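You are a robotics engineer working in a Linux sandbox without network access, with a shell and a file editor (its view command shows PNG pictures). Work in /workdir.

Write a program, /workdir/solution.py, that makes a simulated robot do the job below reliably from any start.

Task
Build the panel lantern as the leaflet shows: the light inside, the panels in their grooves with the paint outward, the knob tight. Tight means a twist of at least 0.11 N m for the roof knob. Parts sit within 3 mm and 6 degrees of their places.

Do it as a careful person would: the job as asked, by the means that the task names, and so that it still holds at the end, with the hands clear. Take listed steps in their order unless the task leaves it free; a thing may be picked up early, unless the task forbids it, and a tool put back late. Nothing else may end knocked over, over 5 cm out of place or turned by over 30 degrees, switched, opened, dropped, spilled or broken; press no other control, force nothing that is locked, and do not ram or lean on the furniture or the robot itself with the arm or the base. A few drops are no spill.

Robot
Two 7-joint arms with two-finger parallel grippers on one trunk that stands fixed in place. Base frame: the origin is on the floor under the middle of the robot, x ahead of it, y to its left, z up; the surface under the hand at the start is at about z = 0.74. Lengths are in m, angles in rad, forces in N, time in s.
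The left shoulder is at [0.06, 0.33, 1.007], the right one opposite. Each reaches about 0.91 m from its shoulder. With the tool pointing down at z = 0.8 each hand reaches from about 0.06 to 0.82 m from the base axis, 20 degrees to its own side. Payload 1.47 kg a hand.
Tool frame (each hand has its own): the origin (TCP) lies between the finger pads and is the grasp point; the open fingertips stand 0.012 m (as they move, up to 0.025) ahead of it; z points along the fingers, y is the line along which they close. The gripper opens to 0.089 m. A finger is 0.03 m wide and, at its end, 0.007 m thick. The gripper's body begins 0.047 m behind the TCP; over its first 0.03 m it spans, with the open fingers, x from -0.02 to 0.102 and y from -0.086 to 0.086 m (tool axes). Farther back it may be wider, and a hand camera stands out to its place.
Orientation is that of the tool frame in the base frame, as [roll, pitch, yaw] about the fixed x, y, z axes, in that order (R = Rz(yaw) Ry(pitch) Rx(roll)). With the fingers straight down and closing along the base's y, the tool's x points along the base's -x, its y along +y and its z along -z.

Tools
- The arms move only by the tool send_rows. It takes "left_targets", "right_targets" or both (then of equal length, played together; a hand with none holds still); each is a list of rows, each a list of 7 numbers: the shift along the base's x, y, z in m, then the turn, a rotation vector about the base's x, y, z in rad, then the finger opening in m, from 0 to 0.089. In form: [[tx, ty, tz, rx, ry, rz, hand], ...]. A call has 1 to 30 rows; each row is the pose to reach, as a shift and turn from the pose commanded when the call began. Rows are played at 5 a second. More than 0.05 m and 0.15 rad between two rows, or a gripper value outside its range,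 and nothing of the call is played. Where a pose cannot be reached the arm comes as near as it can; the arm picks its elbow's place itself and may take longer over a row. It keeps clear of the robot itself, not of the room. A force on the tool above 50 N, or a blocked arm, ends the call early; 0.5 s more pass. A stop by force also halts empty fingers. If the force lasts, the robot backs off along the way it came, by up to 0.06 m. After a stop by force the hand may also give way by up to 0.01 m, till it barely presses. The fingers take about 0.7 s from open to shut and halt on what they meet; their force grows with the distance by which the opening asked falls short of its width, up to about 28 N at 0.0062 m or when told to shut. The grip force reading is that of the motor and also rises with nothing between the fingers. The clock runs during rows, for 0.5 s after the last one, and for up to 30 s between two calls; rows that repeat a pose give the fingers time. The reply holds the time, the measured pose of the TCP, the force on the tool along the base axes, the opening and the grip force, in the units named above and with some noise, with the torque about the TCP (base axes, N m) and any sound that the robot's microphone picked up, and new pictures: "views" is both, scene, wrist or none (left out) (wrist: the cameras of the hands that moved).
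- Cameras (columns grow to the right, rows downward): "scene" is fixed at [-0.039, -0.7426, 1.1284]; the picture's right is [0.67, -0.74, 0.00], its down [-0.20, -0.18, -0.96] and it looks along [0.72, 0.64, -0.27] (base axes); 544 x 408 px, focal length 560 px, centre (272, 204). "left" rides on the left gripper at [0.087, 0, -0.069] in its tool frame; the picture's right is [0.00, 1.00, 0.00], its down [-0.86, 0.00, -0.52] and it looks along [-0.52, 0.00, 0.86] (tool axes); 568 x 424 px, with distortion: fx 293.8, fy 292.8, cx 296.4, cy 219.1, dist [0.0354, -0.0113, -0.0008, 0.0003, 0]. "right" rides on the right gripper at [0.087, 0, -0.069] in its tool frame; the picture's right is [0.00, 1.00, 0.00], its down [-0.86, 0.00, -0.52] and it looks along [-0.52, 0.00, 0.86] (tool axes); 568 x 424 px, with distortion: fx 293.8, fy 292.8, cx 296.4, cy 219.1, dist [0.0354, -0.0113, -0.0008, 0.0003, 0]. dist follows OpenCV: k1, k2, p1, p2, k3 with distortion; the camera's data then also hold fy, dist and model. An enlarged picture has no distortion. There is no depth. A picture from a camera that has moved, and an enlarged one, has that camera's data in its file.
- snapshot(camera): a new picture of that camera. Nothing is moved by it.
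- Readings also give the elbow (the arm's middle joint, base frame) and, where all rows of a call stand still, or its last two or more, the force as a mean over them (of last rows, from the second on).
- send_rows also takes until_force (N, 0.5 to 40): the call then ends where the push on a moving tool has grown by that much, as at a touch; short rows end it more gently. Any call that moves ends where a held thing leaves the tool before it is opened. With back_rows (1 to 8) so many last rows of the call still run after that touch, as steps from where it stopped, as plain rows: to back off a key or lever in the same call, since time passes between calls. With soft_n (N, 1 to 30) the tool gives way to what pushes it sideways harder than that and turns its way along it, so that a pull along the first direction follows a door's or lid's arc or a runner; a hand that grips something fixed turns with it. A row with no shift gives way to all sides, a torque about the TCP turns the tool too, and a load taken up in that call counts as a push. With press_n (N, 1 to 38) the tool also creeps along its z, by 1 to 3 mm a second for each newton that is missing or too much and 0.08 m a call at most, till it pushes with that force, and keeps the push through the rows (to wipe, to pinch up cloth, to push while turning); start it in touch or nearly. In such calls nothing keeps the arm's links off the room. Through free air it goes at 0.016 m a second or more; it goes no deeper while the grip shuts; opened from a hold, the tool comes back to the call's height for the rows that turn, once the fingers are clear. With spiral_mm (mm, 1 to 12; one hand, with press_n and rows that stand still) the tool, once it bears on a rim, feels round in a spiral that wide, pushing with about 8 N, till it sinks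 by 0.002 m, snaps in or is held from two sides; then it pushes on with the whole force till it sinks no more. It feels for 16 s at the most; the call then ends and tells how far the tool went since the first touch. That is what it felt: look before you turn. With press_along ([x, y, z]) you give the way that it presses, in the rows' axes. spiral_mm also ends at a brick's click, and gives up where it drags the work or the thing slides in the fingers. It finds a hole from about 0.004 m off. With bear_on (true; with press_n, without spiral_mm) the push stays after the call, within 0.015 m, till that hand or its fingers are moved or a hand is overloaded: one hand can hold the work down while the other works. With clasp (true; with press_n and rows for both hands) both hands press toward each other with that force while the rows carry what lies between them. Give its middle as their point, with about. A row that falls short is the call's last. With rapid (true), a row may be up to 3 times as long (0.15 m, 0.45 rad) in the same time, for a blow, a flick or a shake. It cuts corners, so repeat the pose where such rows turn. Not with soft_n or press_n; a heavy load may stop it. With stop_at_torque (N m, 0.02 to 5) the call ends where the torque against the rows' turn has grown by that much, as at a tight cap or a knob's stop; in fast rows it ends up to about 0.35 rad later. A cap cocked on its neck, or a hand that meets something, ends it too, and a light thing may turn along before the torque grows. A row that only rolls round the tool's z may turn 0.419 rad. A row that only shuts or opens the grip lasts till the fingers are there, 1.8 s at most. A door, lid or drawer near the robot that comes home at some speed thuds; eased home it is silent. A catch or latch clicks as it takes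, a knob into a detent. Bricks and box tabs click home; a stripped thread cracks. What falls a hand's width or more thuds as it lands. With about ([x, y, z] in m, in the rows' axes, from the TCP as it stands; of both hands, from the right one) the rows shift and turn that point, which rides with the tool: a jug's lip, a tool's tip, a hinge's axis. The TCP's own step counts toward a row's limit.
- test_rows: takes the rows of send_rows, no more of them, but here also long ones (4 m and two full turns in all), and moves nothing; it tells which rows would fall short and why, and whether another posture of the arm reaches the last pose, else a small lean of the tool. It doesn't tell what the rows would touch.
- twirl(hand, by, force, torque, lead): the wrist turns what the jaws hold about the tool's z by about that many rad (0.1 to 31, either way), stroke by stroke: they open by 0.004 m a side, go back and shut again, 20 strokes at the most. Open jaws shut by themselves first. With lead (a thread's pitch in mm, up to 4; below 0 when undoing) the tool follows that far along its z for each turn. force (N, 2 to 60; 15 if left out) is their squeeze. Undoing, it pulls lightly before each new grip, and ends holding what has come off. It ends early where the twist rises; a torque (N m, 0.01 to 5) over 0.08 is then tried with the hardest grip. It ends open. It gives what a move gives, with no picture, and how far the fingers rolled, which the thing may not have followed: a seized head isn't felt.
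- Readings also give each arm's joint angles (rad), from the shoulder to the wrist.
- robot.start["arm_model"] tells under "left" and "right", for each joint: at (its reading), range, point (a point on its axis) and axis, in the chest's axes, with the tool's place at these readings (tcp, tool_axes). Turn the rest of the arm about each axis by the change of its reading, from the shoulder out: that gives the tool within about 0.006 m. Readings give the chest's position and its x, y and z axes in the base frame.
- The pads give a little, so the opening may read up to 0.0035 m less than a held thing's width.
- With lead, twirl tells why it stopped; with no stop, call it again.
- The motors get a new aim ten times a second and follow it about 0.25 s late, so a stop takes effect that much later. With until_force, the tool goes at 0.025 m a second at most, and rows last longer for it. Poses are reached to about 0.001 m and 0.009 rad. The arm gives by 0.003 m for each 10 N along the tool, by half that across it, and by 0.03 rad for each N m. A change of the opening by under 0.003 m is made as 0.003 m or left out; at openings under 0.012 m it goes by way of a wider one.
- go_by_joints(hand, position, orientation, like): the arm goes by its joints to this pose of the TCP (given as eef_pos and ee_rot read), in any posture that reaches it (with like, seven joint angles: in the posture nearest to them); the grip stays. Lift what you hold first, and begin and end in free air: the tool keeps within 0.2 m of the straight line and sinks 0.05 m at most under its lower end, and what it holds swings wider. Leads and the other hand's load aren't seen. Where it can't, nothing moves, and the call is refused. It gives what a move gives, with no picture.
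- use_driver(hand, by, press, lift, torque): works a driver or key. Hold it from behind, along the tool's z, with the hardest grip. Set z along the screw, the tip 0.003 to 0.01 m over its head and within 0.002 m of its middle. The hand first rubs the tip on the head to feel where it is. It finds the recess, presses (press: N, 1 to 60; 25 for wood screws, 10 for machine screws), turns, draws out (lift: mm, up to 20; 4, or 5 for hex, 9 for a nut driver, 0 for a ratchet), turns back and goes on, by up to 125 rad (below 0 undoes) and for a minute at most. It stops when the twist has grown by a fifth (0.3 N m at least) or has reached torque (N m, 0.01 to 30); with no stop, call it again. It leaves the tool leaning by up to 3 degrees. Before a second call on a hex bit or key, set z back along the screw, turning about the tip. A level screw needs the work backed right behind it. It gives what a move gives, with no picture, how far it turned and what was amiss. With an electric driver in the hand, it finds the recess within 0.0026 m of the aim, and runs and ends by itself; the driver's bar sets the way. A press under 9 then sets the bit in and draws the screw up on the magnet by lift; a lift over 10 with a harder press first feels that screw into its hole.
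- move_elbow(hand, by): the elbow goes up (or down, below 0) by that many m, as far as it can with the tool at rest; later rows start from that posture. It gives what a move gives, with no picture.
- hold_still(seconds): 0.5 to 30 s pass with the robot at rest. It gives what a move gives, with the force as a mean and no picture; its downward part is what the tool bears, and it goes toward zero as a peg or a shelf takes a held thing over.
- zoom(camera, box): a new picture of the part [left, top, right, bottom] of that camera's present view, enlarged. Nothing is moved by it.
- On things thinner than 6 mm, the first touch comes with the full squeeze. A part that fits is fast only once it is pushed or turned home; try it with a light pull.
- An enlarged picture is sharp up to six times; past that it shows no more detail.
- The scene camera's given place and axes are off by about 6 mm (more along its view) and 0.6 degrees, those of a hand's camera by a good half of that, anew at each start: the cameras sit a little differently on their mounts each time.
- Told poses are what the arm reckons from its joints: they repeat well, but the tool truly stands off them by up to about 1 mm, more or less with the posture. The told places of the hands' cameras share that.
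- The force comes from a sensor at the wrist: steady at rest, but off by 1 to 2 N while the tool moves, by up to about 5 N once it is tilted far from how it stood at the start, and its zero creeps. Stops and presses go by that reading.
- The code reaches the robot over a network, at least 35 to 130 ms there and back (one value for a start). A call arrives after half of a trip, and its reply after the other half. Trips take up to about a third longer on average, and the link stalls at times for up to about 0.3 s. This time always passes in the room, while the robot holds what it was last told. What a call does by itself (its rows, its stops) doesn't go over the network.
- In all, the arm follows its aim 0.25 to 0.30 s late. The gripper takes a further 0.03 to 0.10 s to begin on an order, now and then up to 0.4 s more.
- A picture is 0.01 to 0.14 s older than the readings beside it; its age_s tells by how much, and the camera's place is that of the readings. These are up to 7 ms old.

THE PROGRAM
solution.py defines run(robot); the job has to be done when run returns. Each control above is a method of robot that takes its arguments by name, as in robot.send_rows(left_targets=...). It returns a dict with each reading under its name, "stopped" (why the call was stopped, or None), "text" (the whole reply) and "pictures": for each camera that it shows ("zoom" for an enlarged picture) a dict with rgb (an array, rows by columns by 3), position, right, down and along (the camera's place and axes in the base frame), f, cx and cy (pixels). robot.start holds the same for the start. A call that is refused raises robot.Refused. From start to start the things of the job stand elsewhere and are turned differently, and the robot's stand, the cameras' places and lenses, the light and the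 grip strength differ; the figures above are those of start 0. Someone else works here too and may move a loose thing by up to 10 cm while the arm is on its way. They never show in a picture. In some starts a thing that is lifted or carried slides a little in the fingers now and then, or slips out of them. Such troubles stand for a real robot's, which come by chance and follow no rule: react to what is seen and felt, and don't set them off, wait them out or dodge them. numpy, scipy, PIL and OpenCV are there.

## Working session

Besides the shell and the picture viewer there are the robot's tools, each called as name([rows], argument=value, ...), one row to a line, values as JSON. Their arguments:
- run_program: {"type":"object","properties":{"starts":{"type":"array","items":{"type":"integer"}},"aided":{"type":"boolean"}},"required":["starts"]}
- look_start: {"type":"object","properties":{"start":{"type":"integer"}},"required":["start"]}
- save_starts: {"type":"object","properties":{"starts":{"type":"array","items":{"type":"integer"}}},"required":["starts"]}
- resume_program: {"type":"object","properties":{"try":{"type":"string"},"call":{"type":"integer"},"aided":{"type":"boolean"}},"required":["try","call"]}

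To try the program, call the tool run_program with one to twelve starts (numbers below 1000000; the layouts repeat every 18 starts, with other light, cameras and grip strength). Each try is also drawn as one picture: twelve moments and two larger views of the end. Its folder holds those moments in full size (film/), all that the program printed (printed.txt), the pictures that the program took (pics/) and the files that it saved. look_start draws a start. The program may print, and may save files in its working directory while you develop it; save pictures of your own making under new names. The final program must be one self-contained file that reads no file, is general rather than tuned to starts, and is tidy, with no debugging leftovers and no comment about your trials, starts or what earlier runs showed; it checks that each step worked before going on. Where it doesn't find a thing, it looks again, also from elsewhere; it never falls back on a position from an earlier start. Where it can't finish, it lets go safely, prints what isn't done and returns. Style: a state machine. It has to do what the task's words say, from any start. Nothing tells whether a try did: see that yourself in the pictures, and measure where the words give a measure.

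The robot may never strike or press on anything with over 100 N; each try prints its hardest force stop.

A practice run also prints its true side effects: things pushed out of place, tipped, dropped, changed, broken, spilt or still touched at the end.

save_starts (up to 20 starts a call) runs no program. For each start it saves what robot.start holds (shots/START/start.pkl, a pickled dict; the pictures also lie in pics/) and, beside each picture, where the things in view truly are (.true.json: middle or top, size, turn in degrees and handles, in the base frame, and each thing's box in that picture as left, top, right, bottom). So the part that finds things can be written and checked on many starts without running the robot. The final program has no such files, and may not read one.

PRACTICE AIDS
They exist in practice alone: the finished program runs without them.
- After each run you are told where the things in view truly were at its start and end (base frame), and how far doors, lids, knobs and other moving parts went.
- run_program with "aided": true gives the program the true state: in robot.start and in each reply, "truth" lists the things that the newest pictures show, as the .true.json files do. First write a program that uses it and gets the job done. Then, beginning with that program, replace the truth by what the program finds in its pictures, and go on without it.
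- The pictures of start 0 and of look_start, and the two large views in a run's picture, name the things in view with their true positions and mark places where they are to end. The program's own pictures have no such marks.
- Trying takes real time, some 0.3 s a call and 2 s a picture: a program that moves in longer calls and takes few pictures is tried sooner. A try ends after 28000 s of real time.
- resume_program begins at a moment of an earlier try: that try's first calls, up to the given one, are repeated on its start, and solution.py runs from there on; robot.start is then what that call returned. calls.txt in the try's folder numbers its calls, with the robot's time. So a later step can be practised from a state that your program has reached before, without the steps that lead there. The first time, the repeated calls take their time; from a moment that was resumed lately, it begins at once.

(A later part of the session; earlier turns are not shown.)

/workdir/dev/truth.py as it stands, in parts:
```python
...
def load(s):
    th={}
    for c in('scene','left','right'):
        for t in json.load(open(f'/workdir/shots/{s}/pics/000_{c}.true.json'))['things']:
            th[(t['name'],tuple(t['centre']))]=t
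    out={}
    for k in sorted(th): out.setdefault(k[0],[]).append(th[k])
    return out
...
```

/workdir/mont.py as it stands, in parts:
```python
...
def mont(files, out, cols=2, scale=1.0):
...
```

```bash
cd /workdir; python3 - <<'EOF'
import pickle,numpy as np
np.set_printoptions(suppress=True,linewidth=200)
for t,c,p,w,q in pickle.load(open('runs/006_start3/out.pkl','rb')):
    print(t,np.round((c-[.55,-.05,.95])*1e3,1),np.round((p-c)*1e3,1),np.round(w*1e3).astype(int),np.round(np.degrees(q)*10).astype(int))
EOF
```

```text
j [0. 0. 0.] [ 0.3  0.2 -0.2] [-4 -2  0] [304 189  -6 954   0 657 297]
x [0. 0. 0.] [ 0.3  0.  -0.6] [-4 -2  2] [304 190  -6 954   0 657 297]
x [0.1 0.  0. ] [ 0.2  0.  -0.5] [-4 -2  2] [303 189  -6 954   0 657 297]
x [0.2 0.  0. ] [-0.1 -0.1 -0.6] [-4 -2  2] [303 189  -6 955   0 656 297]
x [0.3 0.  0. ] [-0.2 -0.2 -0.4] [-4 -2  2] [303 189  -5 955  -1 657 297]
x [0.4 0.  0. ] [-0.2 -0.1  0.2] [-4 -2  2] [302 189  -5 954  -1 657 297]
x [0.5 0.  0. ] [-0.2  0.  -0.3] [-4 -2  2] [302 189  -5 954  -1 657 297]
x [0.6 0.  0. ] [-0.2  0.  -0.2] [-4 -2  2] [302 189  -4 954  -1 657 297]
x [0.7 0.  0. ] [-0.3  0.   0. ] [-4 -2  2] [301 189  -4 954  -1 657 297]
x [0.8 0.  0. ] [-0.4 -0.1 -0.2] [-4 -2  2] [301 189  -4 954  -1 657 298]
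x [0.9 0.  0. ] [0.1 0.  0.1] [-4 -2  2] [301 190  -3 952  -1 658 297]
x [1. 0. 0.] [ 0.1  0.1 -0.1] [-4 -2  2] [300 190  -3 952  -1 657 297]
x [1.1 0.  0. ] [-0.1  0.   0. ] [-4 -2  2] [300 190  -3 952  -2 658 297]
x [1.2 0.  0. ] [ 0.   0.1 -0.3] [-4 -2  2] [300 191  -2 952  -2 657 298]
x [1.3 0.  0. ] [ 0.   0.1 -0.3] [-4 -2  2] [299 191  -2 951  -2 658 298]
x [1.4 0.  0. ] [-0.2  0.2 -0.6] [-4 -2  2] [299 191  -2 952  -2 657 298]
x [1.5 0.  0. ] [-0.3  0.2  0.2] [-4 -2  2] [299 191  -1 952  -2 658 298]
x [1.6 0.  0. ] [-0.3  0.2 -0.5] [-4 -2  2] [299 191  -1 951  -2 657 298]
x [1.7 0.  0. ] [-0.3  0.2 -0.4] [-4 -2  2] [298 192  -1 951  -2 658 298]
x [1.8 0.  0. ] [-0.4  0.1 -0.4] [-4 -2  2] [298 191   0 951  -2 658 298]
x [1.9 0.  0. ] [-0.2  0.  -0.5] [-4 -2  2] [297 192   0 951  -2 658 298]
x [2. 0. 0.] [0.  0.  0.1] [-4 -2  2] [297 192   0 950  -3 658 298]
x [2.1 0.  0. ] [ 0.   0.1 -0.3] [-4 -2  2] [297 193   1 949  -3 658 298]
x [2.2 0.  0. ] [0.1 0.1 0.2] [-4 -2  2] [296 193   1 949  -3 659 298]
x [2.3 0.  0. ] [-0.3  0.   0. ] [-4 -2  2] [296 192   1 950  -3 658 298]
x [2.4 0.  0. ] [-0.4 -0.3 -0.5] [-4 -2  2] [296 192   2 950  -3 658 298]
y [0. 0. 0.] [ 0.   0.2 -0.2] [-4 -2  2] [296 189   2 955  -3 657 299]
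y [0.  0.1 0. ] [ 0.   0.  -0.3] [-4 -2  2] [296 189   3 955  -3 656 299]
y [0.  0.2 0. ] [ 0.1 -0.1 -0.3] [-4 -2  2] [296 189   3 955  -4 656 299]
y [0.  0.3 0. ] [ 0.1 -0.2  0.3] [-4 -2  2] [295 188   3 954  -4 657 299]
y [0.  0.4 0. ] [ 0.4  0.3 -0.4] [-4 -2  2] [295 190   4 953  -4 657 300]
y [0.  0.5 0. ] [ 0.6 -0.1  0.1] [-4 -2  2] [295 190   4 953  -4 658 300]
y [0.  0.6 0. ] [0.1 0.  0. ] [-4 -2  2] [295 189   5 954  -4 657 300]
y [0.  0.7 0. ] [ 0.3 -0.5  0.1] [-4 -2  2] [294 189   5 954  -4 657 300]
y [0.  0.8 0. ] [ 0.3 -0.2  0.3] [-4 -2  2] [294 190   5 953  -4 658 300]
y [0.  0.9 0. ] [ 0.1  0.  -0.3] [-4 -2  2] [294 190   6 954  -4 657 300]
y [0. 1. 0.] [ 0.2 -0.1  0. ] [-4 -2  2] [294 189   6 954  -5 657 301]
y [0.  1.1 0. ] [ 0.3  0.4 -0.3] [-4 -2  2] [294 191   6 952  -5 657 301]
y [0.  1.2 0. ] [0.  0.  0.5] [-4 -2  2] [294 190   7 952  -5 658 301]
y [0.  1.3 0. ] [-0.2 -0.3  0.3] [-4 -2  2] [293 189   7 953  -5 658 301]
y [0.  1.4 0. ] [ 0.1 -0.1 -0.4] [-4 -2  2] [293 190   7 953  -5 657 301]
y [0.  1.5 0. ] [ 0.1 -0.1  0.5] [-4 -2  2] [293 190   8 952  -5 658 301]
y [0.  1.6 0. ] [ 0.1 -0.2  0.4] [-4 -2  2] [293 190   8 952  -5 658 301]
y [0.  1.7 0. ] [ 0.1 -0.4 -0.7] [-4 -2  2] [292 190   8 953  -5 657 302]
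y [0.  1.8 0. ] [ 0.2 -0.5 -0.3] [-4 -2  2] [292 190   8 953  -5 657 302]
y [0.  1.9 0. ] [ 0.2  0.4 -0.1] [-4 -2  2] [292 191   9 951  -6 658 302]
y [0. 2. 0.] [ 0.1  0.3 -0.6] [-4 -2  2] [292 191   9 952  -6 657 302]
y [0.  2.1 0. ] [ 0.   0.2 -0.2] [-4 -2  2] [292 191  10 952  -6 657 303]
y [0.  2.2 0. ] [ 0.   0.2 -0.2] [-4 -2  2] [292 191  10 951  -6 658 303]
y [0.  2.3 0. ] [-0.1  0.1 -0.2] [-4 -2  2] [291 191  10 952  -6 658 303]
y [0.  2.4 0. ] [-0.2  0.  -0.2] [-4 -2  2] [291 191  11 952  -6 658 303]
yy [0. 0. 0.] [ 0.  -0.4  0. ] [-4 -2  2] [289 188  10 955  -6 656 300]
yy [0.  0.1 0. ] [-0.1  0.4  0.3] [-4 -2  2] [290 189  11 954  -6 657 301]
yy [0.  0.2 0. ] [-0.3  0.4  0. ] [-4 -2  2] [290 189  11 955  -6 656 302]
yy [0.  0.3 0. ] [0.  0.3 0. ] [-4 -2  2] [289 189  11 954  -7 656 302]
yy [0.  0.4 0. ] [-0.3  0.2  0.3] [-4 -2  2] [289 189  11 954  -7 657 302]
yy [0.  0.5 0. ] [0.  0.1 0.7] [-4 -4  2] [289 189  12 954  -7 657 302]
yy [0.  0.6 0. ] [-0.4  0.1  0.7] [-4 -2  2] [289 188  12 954  -7 657 302]
yy [0.  0.7 0. ] [-0.2  0.1  0.4] [-4 -2  2] [289 189  12 954  -7 657 302]
yy [0.  0.8 0. ] [-0.2  0.1  0.3] [-4 -2  2] [288 189  13 954  -7 657 302]
yy [0.  0.9 0. ] [-0.1 -0.2  0.2] [-4 -2  2] [288 189  13 954  -7 657 302]
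yy [0. 1. 0.] [ 0.   0.5 -0.1] [-4 -2  2] [288 190  13 953  -7 657 303]
yy [0.  1.1 0. ] [0.  0.5 0.1] [-4 -2  2] [288 190  13 953  -7 657 303]
yy [0.  1.2 0. ] [-0.1  0.3  0. ] [-4 -2  2] [288 190  14 953  -7 657 303]
yy [0.  1.3 0. ] [-0.2  0.4 -0.2] [-4 -2  2] [288 190  14 953  -7 657 303]
yy [0.  1.4 0. ] [-0.1  0.1 -0.1] [-4 -2  2] [287 190  14 953  -8 657 303]
yy [0.  1.5 0. ] [-0.5  0.1  0.3] [-4 -2  2] [288 189  14 954  -8 657 304]
yy [0.  1.6 0. ] [-0.3 -0.3  0.3] [-4 -2  2] [287 189  15 954  -8 657 303]
yy [0.  1.7 0. ] [0.  0.1 0.1] [-4 -2  2] [287 190  15 952  -8 657 304]
yy [0.  1.8 0. ] [ 0.2 -0.1  0.2] [-4 -2  2] [287 190  15 952  -8 658 304]
yy [0.  1.9 0. ] [-0.3  0.  -0.3] [-4 -2  2] [287 190  15 953  -8 657 304]
yy [0. 2. 0.] [0.3 0.  0.1] [-4 -2  2] [287 191  16 952  -8 657 304]
yy [0.  2.1 0. ] [0.  0.3 0.1] [-4 -2  2] [287 191  16 951  -8 658 305]
yy [0.  2.2 0. ] [ 0.  -0.2 -0.2] [-4 -2  2] [286 191  16 952  -8 657 304]
yy [0.  2.3 0. ] [-0.1  0.   0.5] [-4 -2  2] [286 190  16 952  -8 658 305]
yy [0.  2.4 0. ] [-0.1 -0.4  0.3] [-4 -2  2] [286 190  17 952  -9 658 305]
z [ 0.   2.4 -2. ] [ 0.1 -0.4  0. ] [-4 -2  2] [286 191  17 954  -8 655 304]
z [ 0.   2.4 -4. ] [ 0.  -0.1 -0.1] [-4 -2  2] [286 192  17 956  -8 651 304]
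z [ 0.   2.4 -6. ] [-0.4 -0.2 -0.2] [-4 -2  2] [286 193  17 959  -9 648 304]
z [ 0.   2.4 -8. ] [ 0.  -0.4 -0.2] [-4 -2  2] [286 194  17 961  -9 645 305]
z [  0.    2.4 -10. ] [-0.2 -0.3 -0.5] [-4 -2  2] [286 195  17 963  -9 642 305]
z [  0.    2.4 -12. ] [-0.1 -0.4 -0.5] [-4 -2  2] [286 196  17 965  -9 639 305]
z [  0.    2.4 -14. ] [-0.2 -0.3  0.5] [-4 -2  2] [286 196  17 966  -9 637 305]
z [  0.    2.4 -16. ] [-0.2 -0.2  0. ] [-4 -2  2] [286 197  17 969  -9 634 305]
z [  0.    2.4 -18. ] [-0.2 -0.1  0. ] [-4 -2  2] [286 198  17 971  -9 631 305]
z [  0.    2.4 -20. ] [-0.1 -0.1  0.1] [-4 -2  2] [286 199  17 973  -9 628 305]
z [  0.    2.4 -22. ] [-0.3 -0.3  0. ] [-4 -2  2] [286 200  17 975  -9 625 305]
z [  0.    2.4 -24. ] [-0.4 -0.3 -0.1] [-4 -2  2] [286 201  17 977  -9 622 305]
z [  0.    2.4 -26. ] [-0.6 -0.2 -0.4] [-4 -2  2] [286 202  17 979  -9 619 305]
z [  0.    2.4 -28. ] [-0.4 -0.2 -0.4] [-4 -2  2] [285 203  17 981  -9 616 305]
z [  0.    2.4 -30. ] [-0.5 -0.4 -0.3] [-4 -2  2] [285 204  17 983  -9 612 305]
z [  0.    2.4 -32. ] [ 0.  -0.2 -0.4] [-4 -2  2] [285 206  17 984  -9 610 305]
z [  0.    2.4 -34. ] [ 0.  -0.3  0.4] [-4 -4  2] [285 206  17 986  -9 608 305]
z [  0.    2.4 -36. ] [-0.3 -0.1  0.3] [-4 -2  2] [285 208  17 987 -10 605 305]
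z [  0.    2.4 -38. ] [-0.2 -0.2  0.1] [-4 -2  2] [285 209  17 990 -10 601 306]
z [  0.    2.4 -40. ] [-0.3 -0.2  0.3] [-4 -2  2] [285 210  17 991 -10 599 306]
z [  0.    2.4 -42. ] [-0.4  0.1  0. ] [-4 -2  2] [285 212  17 993 -10 596 306]
z [  0.    2.4 -44. ] [-0.2 -0.1 -0.1] [-4 -2  2] [285 213  17 994 -10 593 306]
z [  0.    2.4 -46. ] [-0.2 -0.1 -0.2] [-4 -2  2] [285 214  17 995 -10 590 306]
z [  0.    2.4 -48. ] [-0.2 -0.2 -0.6] [-4 -2  2] [285 216  17 997 -10 587 306]
z [  0.    2.4 -50. ] [-0.4  0.  -0.5] [-4 -2  2] [285 217  17 999 -10 584 306]
soft [  0.    2.6 -50. ] [-0.2 -0.1 -0.2] [-4 -2  2] [285 217  17 999 -10 584 306]
soft [  0.    2.8 -50. ] [-0.2 -0.3 -0.2] [-4 -2  2] [285 217  17 999 -10 584 306]
soft [  0.   3. -50.] [-0.2 -0.5 -0.2] [-4 -2  2] [285 217  17 999 -10 584 306]
soft [  0.    3.2 -50. ] [ 0.3  0.2 -0.1] [-4 -2  2] [286 218  18 997 -10 585 307]
soft [  0.    3.4 -50. ] [ 0.3 -0.1 -0.2] [-4 -2  2] [286 218  18 997 -10 585 307]
soft [  0.    3.6 -50. ] [ 0.3 -0.3 -0.2] [-4 -2  2] [286 218  18 997 -10 585 307]
soft [  0.    3.8 -50. ] [ 0.3 -0.5 -0.2] [-4 -2  2] [286 218  18 997 -10 585 307]
soft [  0.   4. -50.] [ 0.3 -0.7 -0.2] [-4 -2  2] [286 218  18 997 -10 585 307]
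soft [  0.    4.2 -50. ] [-0.3  0.7 -0.1] [-4 -2  2] [287 219  18 996 -11 585 308]
soft [  0.    4.4 -50. ] [-0.3  0.4 -0.2] [-4 -2  2] [287 219  18 996 -10 585 308]
soft [  0.    4.6 -50. ] [-0.3  0.2 -0.2] [-4 -2  2] [287 219  18 996 -10 585 308]
soft [  0.    4.8 -50. ] [-0.3 -0.1 -0.2] [-4 -2  2] [287 219  18 996 -10 585 308]
soft [  0.   5. -50.] [-0.3 -0.3 -0.2] [-4 -2  2] [287 219  18 996 -10 585 308]
soft [  0.    5.2 -50. ] [-0.3 -0.4 -0.2] [-4 -2  2] [287 219  18 996 -10 585 308]
soft [  0.    5.4 -50. ] [ 0.3  0.4 -0.3] [-4 -2  2] [287 220  18 994 -11 586 309]
```

```bash
cd /workdir && cat > dev/rect.py <<'EOF'
import numpy as np, cv2, pickle
def project(p,P):
    v=(np.asarray(P)-p['position'])@np.array([p['right'],p['down'],p['along']]).T
    x=v[...,0]/v[...,2]; y=v[...,1]/v[...,2]
    if 'dist' in p:
        k1,k2,p1,p2,k3=p['dist']; r=x*x+y*y; s=1+k1*r+k2*r*r
        x,y=x*s+2*p1*x*y+p2*(r+2*x*x), y*s+p1*(r+2*y*y)+2*p2*x*y
    return np.stack([x*p['f']+p['cx']-.5,y*p.get('fy',p['f'])+p['cy']-.5],-1)
def rect(p,c,u,v,half,res):
    n=int(half/res); g=np.arange(-n,n+1)*res
    P=np.array(c)+g[None,:,None]*np.array(u)+g[:,None,None]*np.array(v)
    m=project(p,P).astype(np.float32)
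    return cv2.remap(p['rgb'],m[...,0],m[...,1],cv2.INTER_CUBIC)
EOF
cd dev; python3 - <<'EOF'
from rect import *
import sys; sys.path.append('..'); from mont import mont
L=pickle.load(open('../runs/004_start3/log.pkl','rb'))
print([(i,e['tag']) for i,e in enumerate(L)])
mont([e['pic']['rgb'][...,::-1].copy() for e in L if e['tag'].startswith('fing')]+[L[-1]['pic']['rgb'][...,::-1].copy()],'../pics/a.png',3,1)
EOF
```

```text
[(0, 'base'), (1, 'base'), (2, 'base'), (3, 'base'), (4, 'base'), (5, 'base'), (6, 'base'), (7, 'base'), (8, 'base'), (9, 'base'), (10, 'base'), (11, 'fingers0.06'), (12, 'fingers0.04'), (13, 'fingers0.02'), (14, 'fingers0.004'), (15, 'fingers0'), (16, 'roof'), (17, 'boss'), (18, 'roof'), (19, 'boss'), (20, 'roof'), (21, 'boss')]
```

View /workdir/pics/a.png

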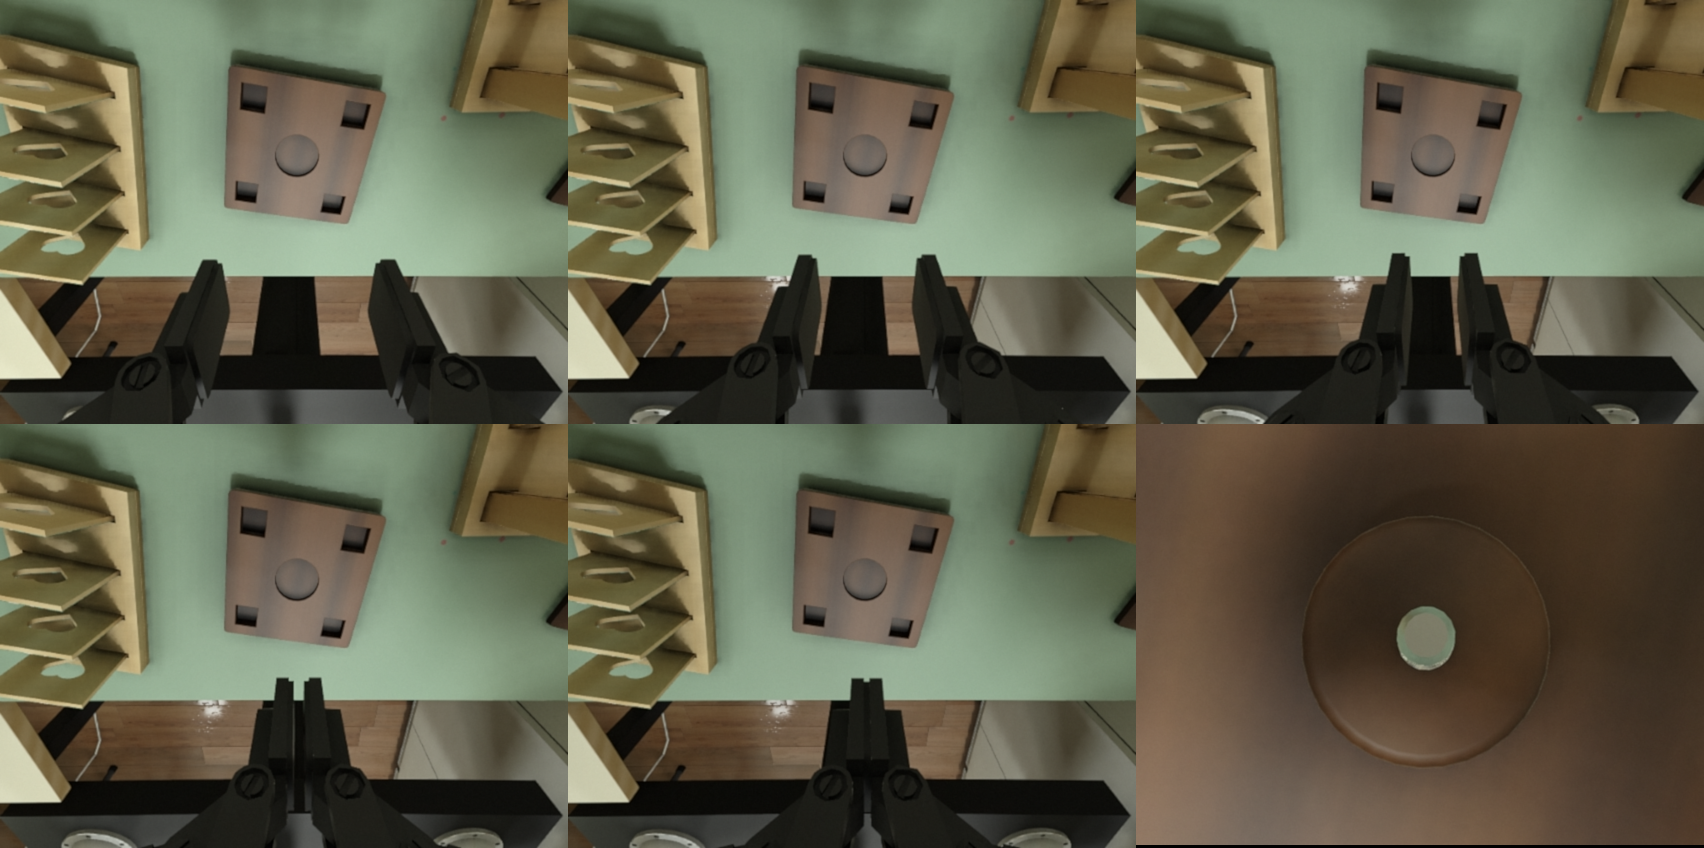

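```bash
cd /workdir/dev && cat > fit0.py <<'EOF'
import numpy as np, cv2, pickle
from scipy.spatial.transform import Rotation as Rot
from scipy.optimize import least_squares
from scipy.ndimage import gaussian_filter1d
def T(p=(0,0,0),w=(0,0,0)):
    M=np.eye(4); M[:3,:3]=Rot.from_rotvec(w).as_matrix(); M[:3,3]=p; return M
def ap(M,P): return np.asarray(P)@M[:3,:3].T+M[:3,3]
class Shot:
    def __init__(s,p):
        s.rgb=p['rgb']; s.f=p['f']; s.c=np.array([p['cx'],p['cy']])-.5
        if 'dist' in p:
            K=np.array([[p['f'],0,s.c[0]],[0,p['fy'],s.c[1]],[0,0,1]]); K2=K.copy(); K2[1,1]=s.f
            s.rgb=cv2.undistort(s.rgb,K,np.array(p['dist']),None,K2)
        s.told=np.eye(4); s.told[:3,:3]=Rot.from_matrix(np.array([p['right'],p['down'],p['along']]).T).as_matrix(); s.told[:3,3]=p['position']
        s.img=s.rgb.astype(np.float32)
    def proj(s,P,mount,k=1):
        v=ap(np.linalg.inv(s.told@mount),P); return v[...,:2]/v[...,2:]*s.f*k+s.c
def poly(pts,n=12,trim=0.12,closed=True):
    pts=np.array(pts,float); out=[]
    for a,b in zip(pts,np.roll(pts,-1,0)) if closed else zip(pts[:-1],pts[1:]):
        t=np.linspace(trim,1-trim,n)[:,None]; P=a+(b-a)*t; out.append(np.stack([P,P+(b-a)*1e-3],1))
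    return np.concatenate(out)
def square(c,h,n=12,trim=0.12): return poly([np.array(c)+[a*h,b*h,0] for a,b in((1,1),(-1,1),(-1,-1),(1,-1))],n,trim)
def circle(c,r,n=32):
    a=np.arange(n)*2*np.pi/n; f=lambda a:np.array(c)+r*np.stack([np.cos(a),np.sin(a),0*a],1); return np.stack([f(a),f(a+1e-3)],1)
def search(s,uv,w):
    u=uv[:,0]; t=uv[:,1]-u; t/=np.linalg.norm(t,axis=1,keepdims=True); n=t[:,::-1]*[1,-1]
    o=np.arange(-w-3,w+3.01,.5); prof=0
    for k in(-2,-1,0,1,2):
        m=(u[:,None]+o[None,:,None]*n[:,None]+k*t[:,None]).astype(np.float32); prof=prof+cv2.remap(s.img,m[...,0],m[...,1],cv2.INTER_CUBIC)/5
    g=np.linalg.norm(gaussian_filter1d(prof,2,axis=1,order=1),axis=2)*2
    i=np.argmax((g*np.exp(-.5*(o/w)**2))[:,6:-6],1)+6; r=np.arange(len(u))
    for _ in range(2): i=np.clip(i+np.argmax(np.stack([g[r,i-1],g[r,i],g[r,i+1]]),0)-1,2,len(o)-3)
    a,b,c=g[r,i-1],g[r,i],g[r,i+1]; d=o[i]+.25*(a-c)/np.minimum(a-2*b+c,-1e-6)
    H,W=s.img.shape[:2]; ok=(b>2)&(b>=a)&(b>=c)&(u[:,0]>w+4)&(u[:,0]<W-w-5)&(u[:,1]>w+4)&(u[:,1]<H-w-5)
    return u+np.clip(d,-w-1,w+1)[:,None]*n,n,ok
def fit(shots,model,x0,widths,prior=None):
    x=np.array(x0,float)
    for w in widths:
        ms=[search(s,uv,max(2,w*s.f/0.2)) for s,uv in zip(shots,model(x))]
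        def res(x):
            r=[(((uv[:,0]-m[0])*m[1]).sum(1)/s.f*200)[m[2]] for s,uv,m in zip(shots,model(x),ms)]
            return np.concatenate(r+([prior(x)] if prior else []))
        r=least_squares(res,x,loss='cauchy',f_scale=max(.08,w*150),x_scale=1e-3); x=r.x
    return x,r.fun
def draw(s,uv,k=2):
    im=cv2.resize(s.rgb[...,::-1],None,fx=k,fy=k,interpolation=cv2.INTER_CUBIC)
    for p in uv[:,0]: cv2.circle(im,tuple(np.round(((p+.5)*k-.5)*16).astype(int).tolist()),20,(0,0,255),-1,cv2.LINE_AA,4)
    return im
EOF
python3 - <<'EOF'
from fit0 import *
np.set_printoptions(suppress=True,precision=3,linewidth=200)
import sys; sys.path.append('..'); from mont import mont
L=pickle.load(open('../runs/004_start3/log.pkl','rb'))
S=[Shot(e['pic']) for e in L]
def base(h,p,sk,r): return np.concatenate([square([0,0,0],h,30,.08)]+[square([a*p,b*p,0],sk,8) for a in(1,-1) for b in(1,-1)]+[circle([0,0,0],r)])
sh=S[:11]
def model(x):
    M=T([x[0],x[1],x[2]],[0,0,x[3]]); E=ap(M,base(.064,*x[10:13])); return [s.proj(E,T(x[4:7],x[7:10]),1+x[13]) for s in sh]
x,r=fit(sh,model,[.574,-.025,.762,np.radians(171),0,0,0,0,0,0,.043,.0105,.02,0],[.006,.004,.003,.002,.001,.001],lambda x:x[13:14]*1e4)
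print(x*1000,np.median(abs(r)),len(r))
x,r=fit(sh,model,x,[.001,.001])
print(x*1000,np.median(abs(r)),len(r))
mount=T(x[4:7],x[7:10]); k=1+x[13]
for s in sh:
    m=lambda y:[s.proj(ap(T(y[:3],[0,0,y[3]]),base(.064,*x[10:13])),mount,k)]
    y,r=fit([s],m,x[:4],[.001,.0007,.0005]); print((y-x[:4])*1000,np.median(abs(r)),len(r),s.f)
mont([draw(s,u,1) for s,u in zip(sh,model(x))][:9],'../pics/a.png',3,1)
sh=S[16:22]
def roof(h,p,r): return np.concatenate([square([0,0,0],h,30,.08)]+[circle([a*p,b*p,0],r,16) for a in(1,-1) for b in(1,-1)])
def model(y): return [s.proj(ap(T(y[:3],[0,0,y[3]]),roof(*y[4:7])),mount,k) for s in sh[::2]]
y,r=fit(sh[::2],model,[.565,-.362,.748,np.radians(-14),.064,.043,.0045],[.003,.002,.001,.001]); print('roof',y*1000,np.median(abs(r)))
EOF
```

```text
[ 573.058  -24.846  760.691 2960.935    1.555    0.002   -1.154    4.898  -14.46    21.165   43.006   10.501   19.846   -0.002] 0.1039550385160159 2248
[ 573.037  -24.851  760.863 2961.214    1.53     0.05    -0.322    4.753  -14.336   20.967   43.01    10.501   19.825   -5.232] 0.09633118979577089 2247
[ 0.169  0.16   0.102 -0.927] 0.06117184546540155 280 514.2
[-0.002  0.12  -0.375 -0.331] 0.052507548869216436 280 516.2
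[ 0.    -0.073  0.131 -0.549] 0.05987471913798424 280 518.4
[-0.015 -0.049 -0.104  0.183] 0.05672156196505897 279 516.2
[ 0.019 -0.093  0.167  1.486] 0.07042437335704617 279 538.2
[0.078 0.078 0.066 0.354] 0.047123795107460814 280 400.2
[-0.022 -0.018  0.016  0.199] 0.07287944225971 277 293.8
[ 0.154 -0.265  0.408  3.229] 0.07979318057850568 71 907.3
[-0.264  0.105 -0.232 -1.112] 0.029889981883302188 72 1156.4
[ 0.146  0.172  0.204 -2.525] 0.08541225314350986 74 907.3
[-0.285 -0.108 -0.201  0.469] 0.037202709351004906 75 1156.4
roof [ 564.935 -361.55   747.371 -271.093   63.837   42.995    4.812] 0.11879978827624257
```

View /workdir/pics/a.png

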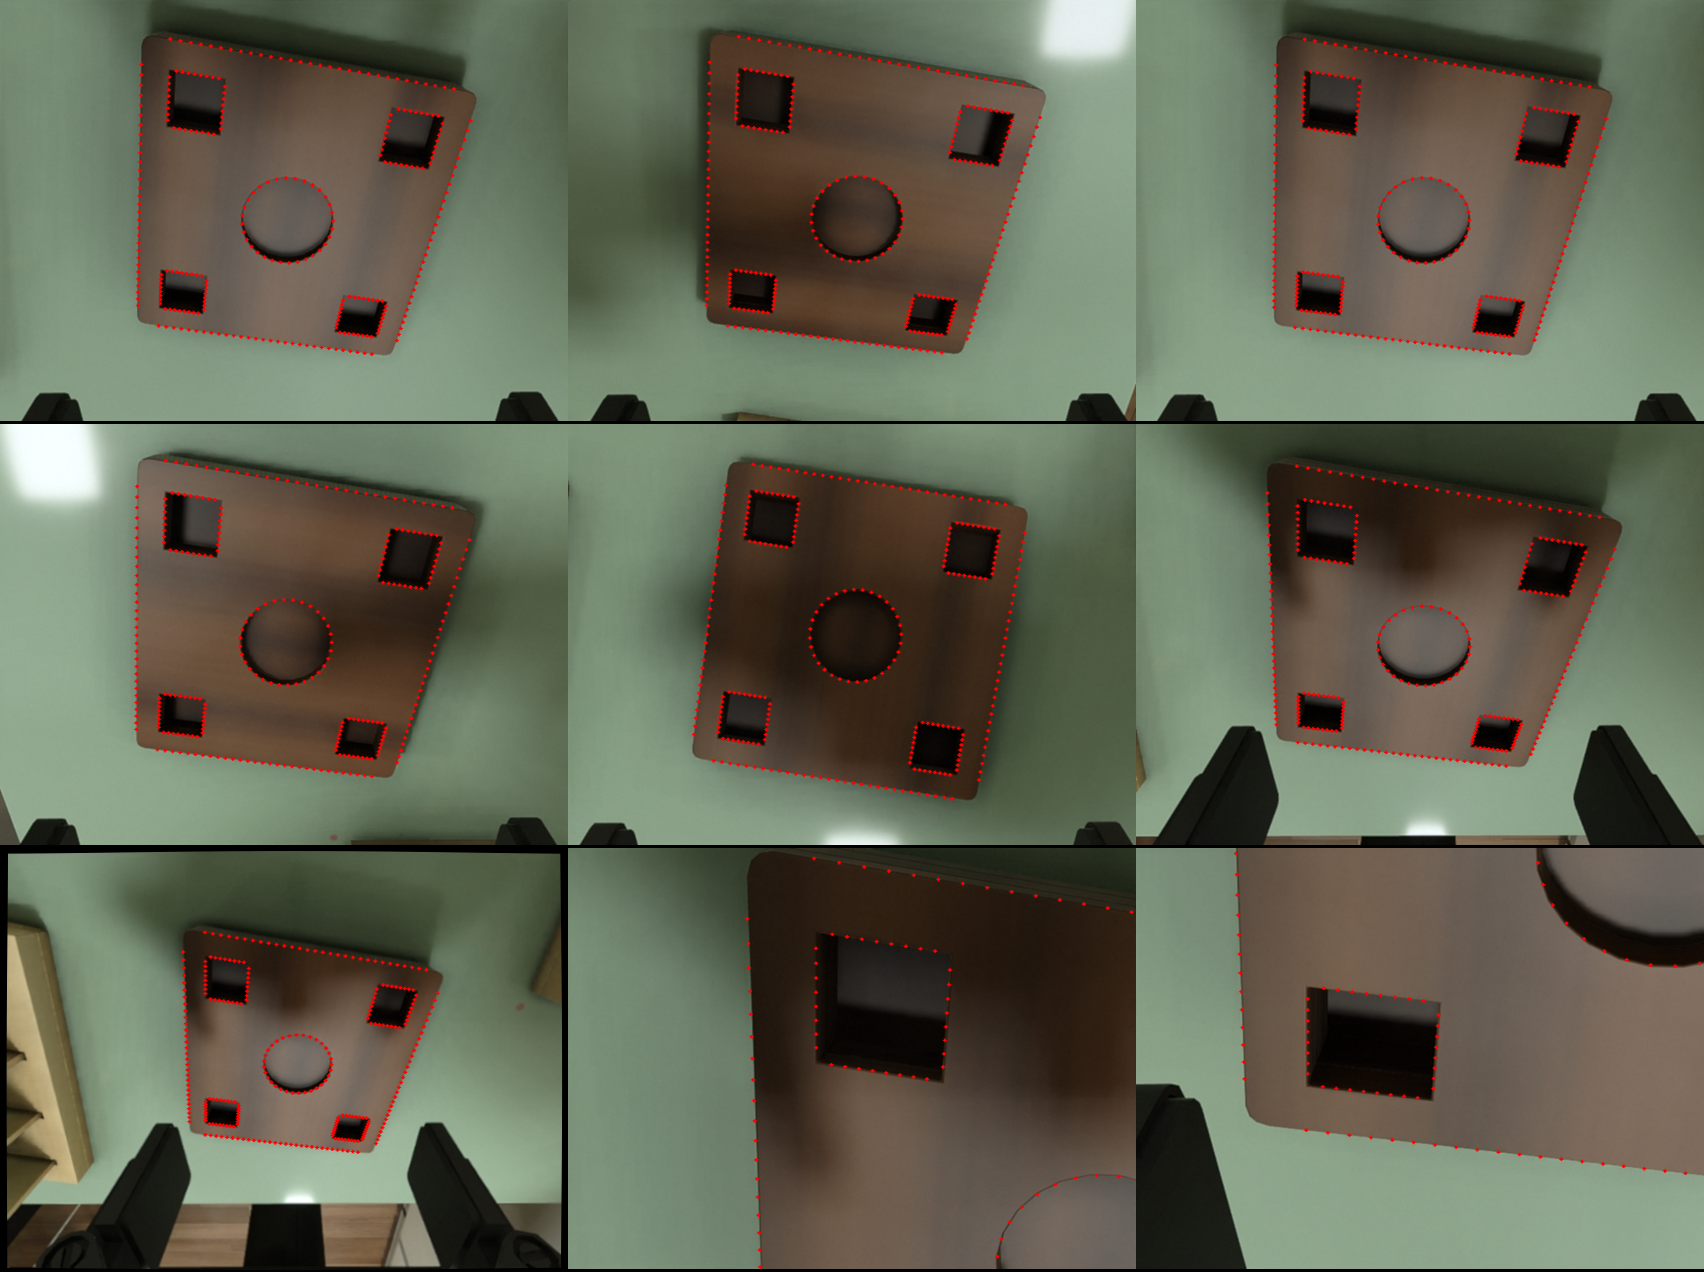

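```bash
cd /workdir/dev && python3 - <<'EOF'
from fit0 import *
np.set_printoptions(suppress=True,precision=3,linewidth=200)
L=pickle.load(open('../runs/004_start3/log.pkl','rb'))
S=[Shot(e['pic']) for e in L]
def base(h,p,sk,r): return np.concatenate([square([0,0,0],h,30,.08)]+[square([a*p,b*p,0],sk,8) for a in(1,-1) for b in(1,-1)]+[circle([0,0,0],r)])
def proj(s,P,mount,I):
    v=ap(np.linalg.inv(s.told@mount),P); n=v[...,:2]/v[...,2:]; r=(n*n).sum(-1,keepdims=True)
    return (n*(1+I[0:2])*(1+I[4]*r)+I[2:4])*s.f+s.c+I[5:7]*1000
sh=S[:11]
x0=np.array([573.037,-24.851,760.863,2961.214,1.53,0.05,-0.322,4.753,-14.336,20.967,43.01,10.501,19.825,0,0,0,0,0,0,0,64])/1000
for free in ([],[0,1],[2,3],[4],[5,6],[7],[0,1,2,3],[0,1,2,3,4,5,6,7]):
    w=np.full(8,1e4); w[free]=0
    def model(x):
        M=T([x[0],x[1],x[2]],[0,0,x[3]]); E=ap(M,base(x[20],*x[10:13])); return [proj(s,E,T(x[4:7],x[7:10]),x[13:20]) for s in sh]
    x,r=fit(sh,model,x0,[.001,.0007],lambda x:np.r_[(x[13:21]-x0[13:21])*w,(x[10]-.043)*(1e5 if 7 in free else 0)])
    print(free,x*1000,round(np.median(abs(r)),3))
EOF
cat ../runs/004_start3/pics/0{10,11}*zoom.json; python3 - <<'EOF'
import pickle
L=pickle.load(open('/workdir/runs/004_start3/log.pkl','rb'))
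for e in L[5:11]: print({k:v for k,v in e['pic'].items() if k!='rgb'},e['pic']['rgb'].shape)
EOF
```

```text
[] [ 573.057  -24.853  760.673 2962.254    1.449    0.059   -0.58     5.435  -13.808   20.032   42.877   10.471   19.768    0.003   -0.004    0.001   -0.      -0.      -0.001   -0.004   63.793] 0.099
[0, 1] [ 573.036  -24.86   761.007 2960.519    1.601    0.456   -0.189    6.537  -14.716   21.624   42.832   10.458   19.741   -1.791   -3.36     0.001   -0.      -0.      -0.002   -0.001   63.705] 0.095
[2, 3] [ 573.065  -24.872  760.832 2962.967    1.461   -0.227   -1.314    9.081  -11.111   19.477   43.064   10.513   19.834    0.002   -0.003    2.729   -5.539   -0.      -0.003   -0.091   63.999] 0.089
[4] [ 573.077  -24.855  760.8   2960.957    1.567   -0.084   -0.454    4.381  -14.511   21.081   42.932   10.499   19.781    0.002   -0.003    0.001   -0.     -17.85    -0.001   -0.007   63.873] 0.099
[5, 6] [ 573.055  -24.856  760.695 2962.516    1.445    0.015   -0.599    5.441  -13.754   19.78    42.881   10.474   19.764    0.003   -0.004    0.001   -0.      -0.      -0.012   -0.123   63.788] 0.095
[7] [ 573.057  -24.854  760.674 2962.278    1.448    0.058   -0.583    5.425  -13.801   20.01    42.878   10.471   19.767    0.003   -0.004    0.001   -0.      -0.      -0.001   -0.004   63.793] 0.099
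[0, 1, 2, 3] [ 573.035  -24.87   761.074 2961.403    1.58     0.05    -0.644    8.934  -11.682   20.87    43.049   10.506   19.812   -4.266   -4.861    2.95    -4.871   -0.      -0.002   -0.003   64.001] 0.087
[0, 1, 2, 3, 4, 5, 6, 7] [ 573.045  -24.863  761.143 2959.159    1.727    0.064    0.058    5.513  -12.963   22.783   43.      10.514   19.787   -5.356   -5.819    2.783   -1.444  -18.139   -0.05    -0.018   63.974] 0.093
{"position": [0.66, -0.0246, 0.9695], "right": [-0.0034, -1.0, 0.0029], "down": [-0.8571, 0.0044, 0.5152], "along": [-0.5152, -0.0007, -0.8571], "f": 518.4, "cx": 285.6, "cy": 295.8, "age_s": 0.028}{'position': array([ 0.6605, -0.0246,  0.9079]), 'right': array([ 0.0018, -1.    ,  0.0025]), 'down': array([-8.553e-01, -3.000e-04,  5.181e-01]), 'along': array([-0.5181, -0.0031, -0.8553]), 'f': 400.2, 'cx': 286.5, 'cy': 225.7, 'age_s': 0.044} (421, 568, 3)
{'position': array([ 0.6604, -0.0245,  0.9084]), 'right': array([ 0.002 , -1.    ,  0.0021]), 'down': array([-8.558e-01, -6.000e-04,  5.173e-01]), 'along': array([-0.5173, -0.0029, -0.8558]), 'f': 293.8, 'cx': 296.4, 'cy': 219.1, 'fy': 292.8, 'dist': array([ 0.0354, -0.0113, -0.0008,  0.0003,  0.    ]), 'model': 'radial', 'age_s': 0.021} (424, 568, 3)
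{'position': array([ 0.6603, -0.0245,  0.9084]), 'right': array([ 0.0021, -1.    ,  0.0023]), 'down': array([-8.558e-01, -6.000e-04,  5.173e-01]), 'along': array([-0.5173, -0.0031, -0.8558]), 'f': 907.3, 'cx': 529.4, 'cy': 427.2, 'age_s': 0.021} (421, 568, 3)
{'position': array([ 0.6602, -0.0245,  0.9083]), 'right': array([ 0.0021, -1.    ,  0.0024]), 'down': array([-8.559e-01, -5.000e-04,  5.172e-01]), 'along': array([-0.5172, -0.0032, -0.8559]), 'f': 1156.4, 'cx': 529.8, 'cy': 16.1, 'age_s': 0.051} (421, 568, 3)
{'position': array([ 0.6602, -0.0245,  0.9084]), 'right': array([ 0.0021, -1.    ,  0.0025]), 'down': array([-8.559e-01, -5.000e-04,  5.171e-01]), 'along': array([-0.5171, -0.0033, -0.8559]), 'f': 907.3, 'cx': 51.6, 'cy': 427.2, 'age_s': 0.037} (421, 568, 3)
{'position': array([ 0.6602, -0.0246,  0.9084]), 'right': array([ 0.0021, -1.    ,  0.0026]), 'down': array([-8.56e-01, -4.00e-04,  5.17e-01]), 'along': array([-0.517 , -0.0033, -0.856 ]), 'f': 1156.4, 'cx': 53.0, 'cy': 16.1, 'age_s': 0.024} (421, 568, 3)cat: '../runs/004_start3/pics/011*zoom.json': No such file or directory
```

```bash
cd /workdir/dev && python3 - <<'EOF'
from fit0 import *
np.set_printoptions(suppress=True,precision=3,linewidth=200)
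L=pickle.load(open('../runs/004_start3/log.pkl','rb'))
S=[Shot(e['pic']) for e in L]
def base(h,p,sk,r): return np.concatenate([square([0,0,0],h,30,.08)]+[square([a*p,b*p,0],sk,8) for a in(1,-1) for b in(1,-1)]+[circle([0,0,0],r)])
def proj(s,P,mount,I):
    v=ap(np.linalg.inv(s.told@mount),P); n=v[...,:2]/v[...,2:]; r=(n*n).sum(-1,keepdims=True)
    return (n*(1+I[0:2])*(1+I[4]*r)+I[2:4])*s.f+s.c
mount=T(np.array([1.5,0,-.5])/1e3,np.array([5,-14,21])/1e3)
for sh,name in ((S[7:11],'corners'),(S[5:6],'zoom'),(S[6:7],'raw')):
  for s in sh: s.told=S[6].told
  for free in ([],[4],[0,1,2,3,4]):
    w=np.full(5,1e4); w[free]=10
    def model(x):
        M=T(x[:3],[x[4],x[5],0])@T(w=[0,0,x[3]]); E=ap(M,base(x[11],.043,.0105,.0198)); return [proj(s,E,mount,x[6:11]) for s in sh]
    x,r=fit(sh,model,[.573,-.02485,.7608,2.961,0,0,0,0,0,0,0,.064],[.001,.0007,.0005],lambda x:x[6:11]*w)
    print(name,free,x*1000,round(np.median(abs(r)),3))
for k,s in enumerate(S[:5]):
    def model(x):
        M=T(x[:3],[x[4],x[5],0])@T(w=[0,0,x[3]]); E=ap(M,base(x[6],.043,.0105,.0198)); return [proj(s,E,mount,np.zeros(5))]
    x,r=fit([s],model,[.573,-.02485,.7608,2.961,0,0,.064],[.001,.0007,.0005])
    print(k,x*1000,round(np.median(abs(r)),3))
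EOF
```

```text
corners [] [ 573.161  -24.858  760.475 2960.281    1.722    2.607   -0.       0.      -0.       0.      -0.      63.829] 0.059
corners [4] [ 573.172  -24.859  760.492 2960.274    1.74     2.56    -0.       0.      -0.       0.      -0.84    63.83 ] 0.06
corners [0, 1, 2, 3, 4] [ 573.256  -25.452  760.61  2961.738   -0.269    1.085   -0.62     0.452   -3.708    0.291   -3.542   63.827] 0.047
zoom [] [ 572.922  -24.703  760.694 2961.415    1.519   -1.002   -0.       0.      -0.       0.      -0.      63.988] 0.051
zoom [4] [ 573.013  -24.715  760.831 2961.255    1.65    -1.169   -0.       0.      -0.       0.      -6.933   63.998] 0.048
zoom [0, 1, 2, 3, 4] [ 573.003  -24.685  760.921 2961.598    0.961   -3.774   -1.019    0.798   -0.007   -0.025   -5.155   64.008] 0.044
raw [] [ 572.749  -24.902  760.187 2961.182    0.526   -0.441   -0.       0.       0.       0.      -0.      64.027] 0.071
raw [4] [ 572.967  -24.932  760.559 2960.773    0.822   -1.336   -0.       0.       0.       0.     -19.095   64.064] 0.069
raw [0, 1, 2, 3, 4] [ 573.154  -24.615  760.592 2960.284    1.536   -3.263   -0.529    0.259    1.908    0.953  -20.06    64.055] 0.067
0 [ 572.823  -24.729  760.185 2960.559    0.383   -2.548   63.984] 0.047
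1 [ 573.033  -24.5    760.209 2961.502   -2.894    2.327   63.783] 0.058
2 [ 572.661  -24.963  760.192 2960.867    0.157   -1.934   63.991] 0.049
3 [ 573.059  -25.266  760.029 2961.526    2.482   -0.151   63.98 ] 0.053
4 [ 573.044  -25.189  760.101 2963.136   14.48    -0.236   63.924] 0.05
```

```bash
cd /workdir/dev && python3 - <<'EOF'
from fit0 import *
import sys; sys.path.append('..'); from mont import mont
np.set_printoptions(suppress=True,precision=2,linewidth=200)
L=pickle.load(open('../runs/003_start3/log.pkl','rb'))
S=[Shot(e['pic']) for e in L]
print([(i,e['tag']) for i,e in enumerate(L)])
mount=T(np.array([1.5,0,-.5])/1e3,np.array([5,-14,21])/1e3)
def top(g,d,o):
    h=.01
    pts=[(h,-h),(h,o-g),(h-d,o-g),(h-d,o+g),(h,o+g),(h,h),(o+g,h),(o+g,h-d),(o-g,h-d),(o-g,h),(-h,h),(-h,-h)]
    return poly([(a,b,0) for a,b in pts],6,.2)
ims=[]
for s,(px,py,yaw) in zip(S[5:9],[(.633,-.183,-90),(.633,-.243,90),(.693,-.183,0),(.693,-.243,180)]):
  best=None
  for k in range(4):
    m=lambda x:[s.proj(np.concatenate([ap(T(x[:3],[0,0,x[3]]),top(*x[4:7]))]),mount)]
    x,r=fit([s],m,[px,py,.851,np.radians(yaw+90*k),.0026,.005,0],[.002,.001,.0007,.0005],lambda x:(x[4:7]-[.0026,.005,0])*100)
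    q=(abs(r)<.15).sum()
    if best is None or q>best[0]: best=(q,k,x,r)
  q,k,x,r=best; print(k,q,x*1000,np.median(abs(r)))
  m2=lambda y:[s.proj(ap(T(x[:3],[0,0,x[3]]),circle([0,0,y[0]],y[1],16)),mount)]
  y,r=fit([s],m2,[.012,.0018],[.001,.0005]); print('  peg tip',y*1000,np.median(abs(r)))
  ims.append(draw(s,np.concatenate([m(x)[0],m2(y)[0]]),1))
mont(ims,'../pics/a.png',2,1)
EOF
```

```text
[(0, 'roof'), (1, 'roof'), (2, 'roof'), (3, 'posts'), (4, 'posts'), (5, 'post'), (6, 'post'), (7, 'post'), (8, 'post'), (9, 'base'), (10, 'base'), (11, 'base'), (12, 'panels'), (13, 'panel'), (14, 'panel'), (15, 'light')]
0 71 [  633.76  -181.78   848.28 -1588.84     2.55     4.95     0.02] 0.020250932870337957
  peg tip [12.7   1.83] 0.034071903114322094
0 72 [ 632.53 -242.52  848.89 1547.64    2.57    5.03   -0.06] 0.013087937783605336
  peg tip [12.69  1.84] 0.04424451664577214
0 66 [ 694.28 -183.42  849.35  -20.4     2.56    4.94    0.03] 0.02242954869423489
  peg tip [12.46  1.81] 0.025806870632254612
0 74 [ 692.64 -243.69  850.15 3120.08    2.57    5.02   -0.05] 0.012622631697201464
  peg tip [12.39  1.8 ] 0.07074393841613401
```

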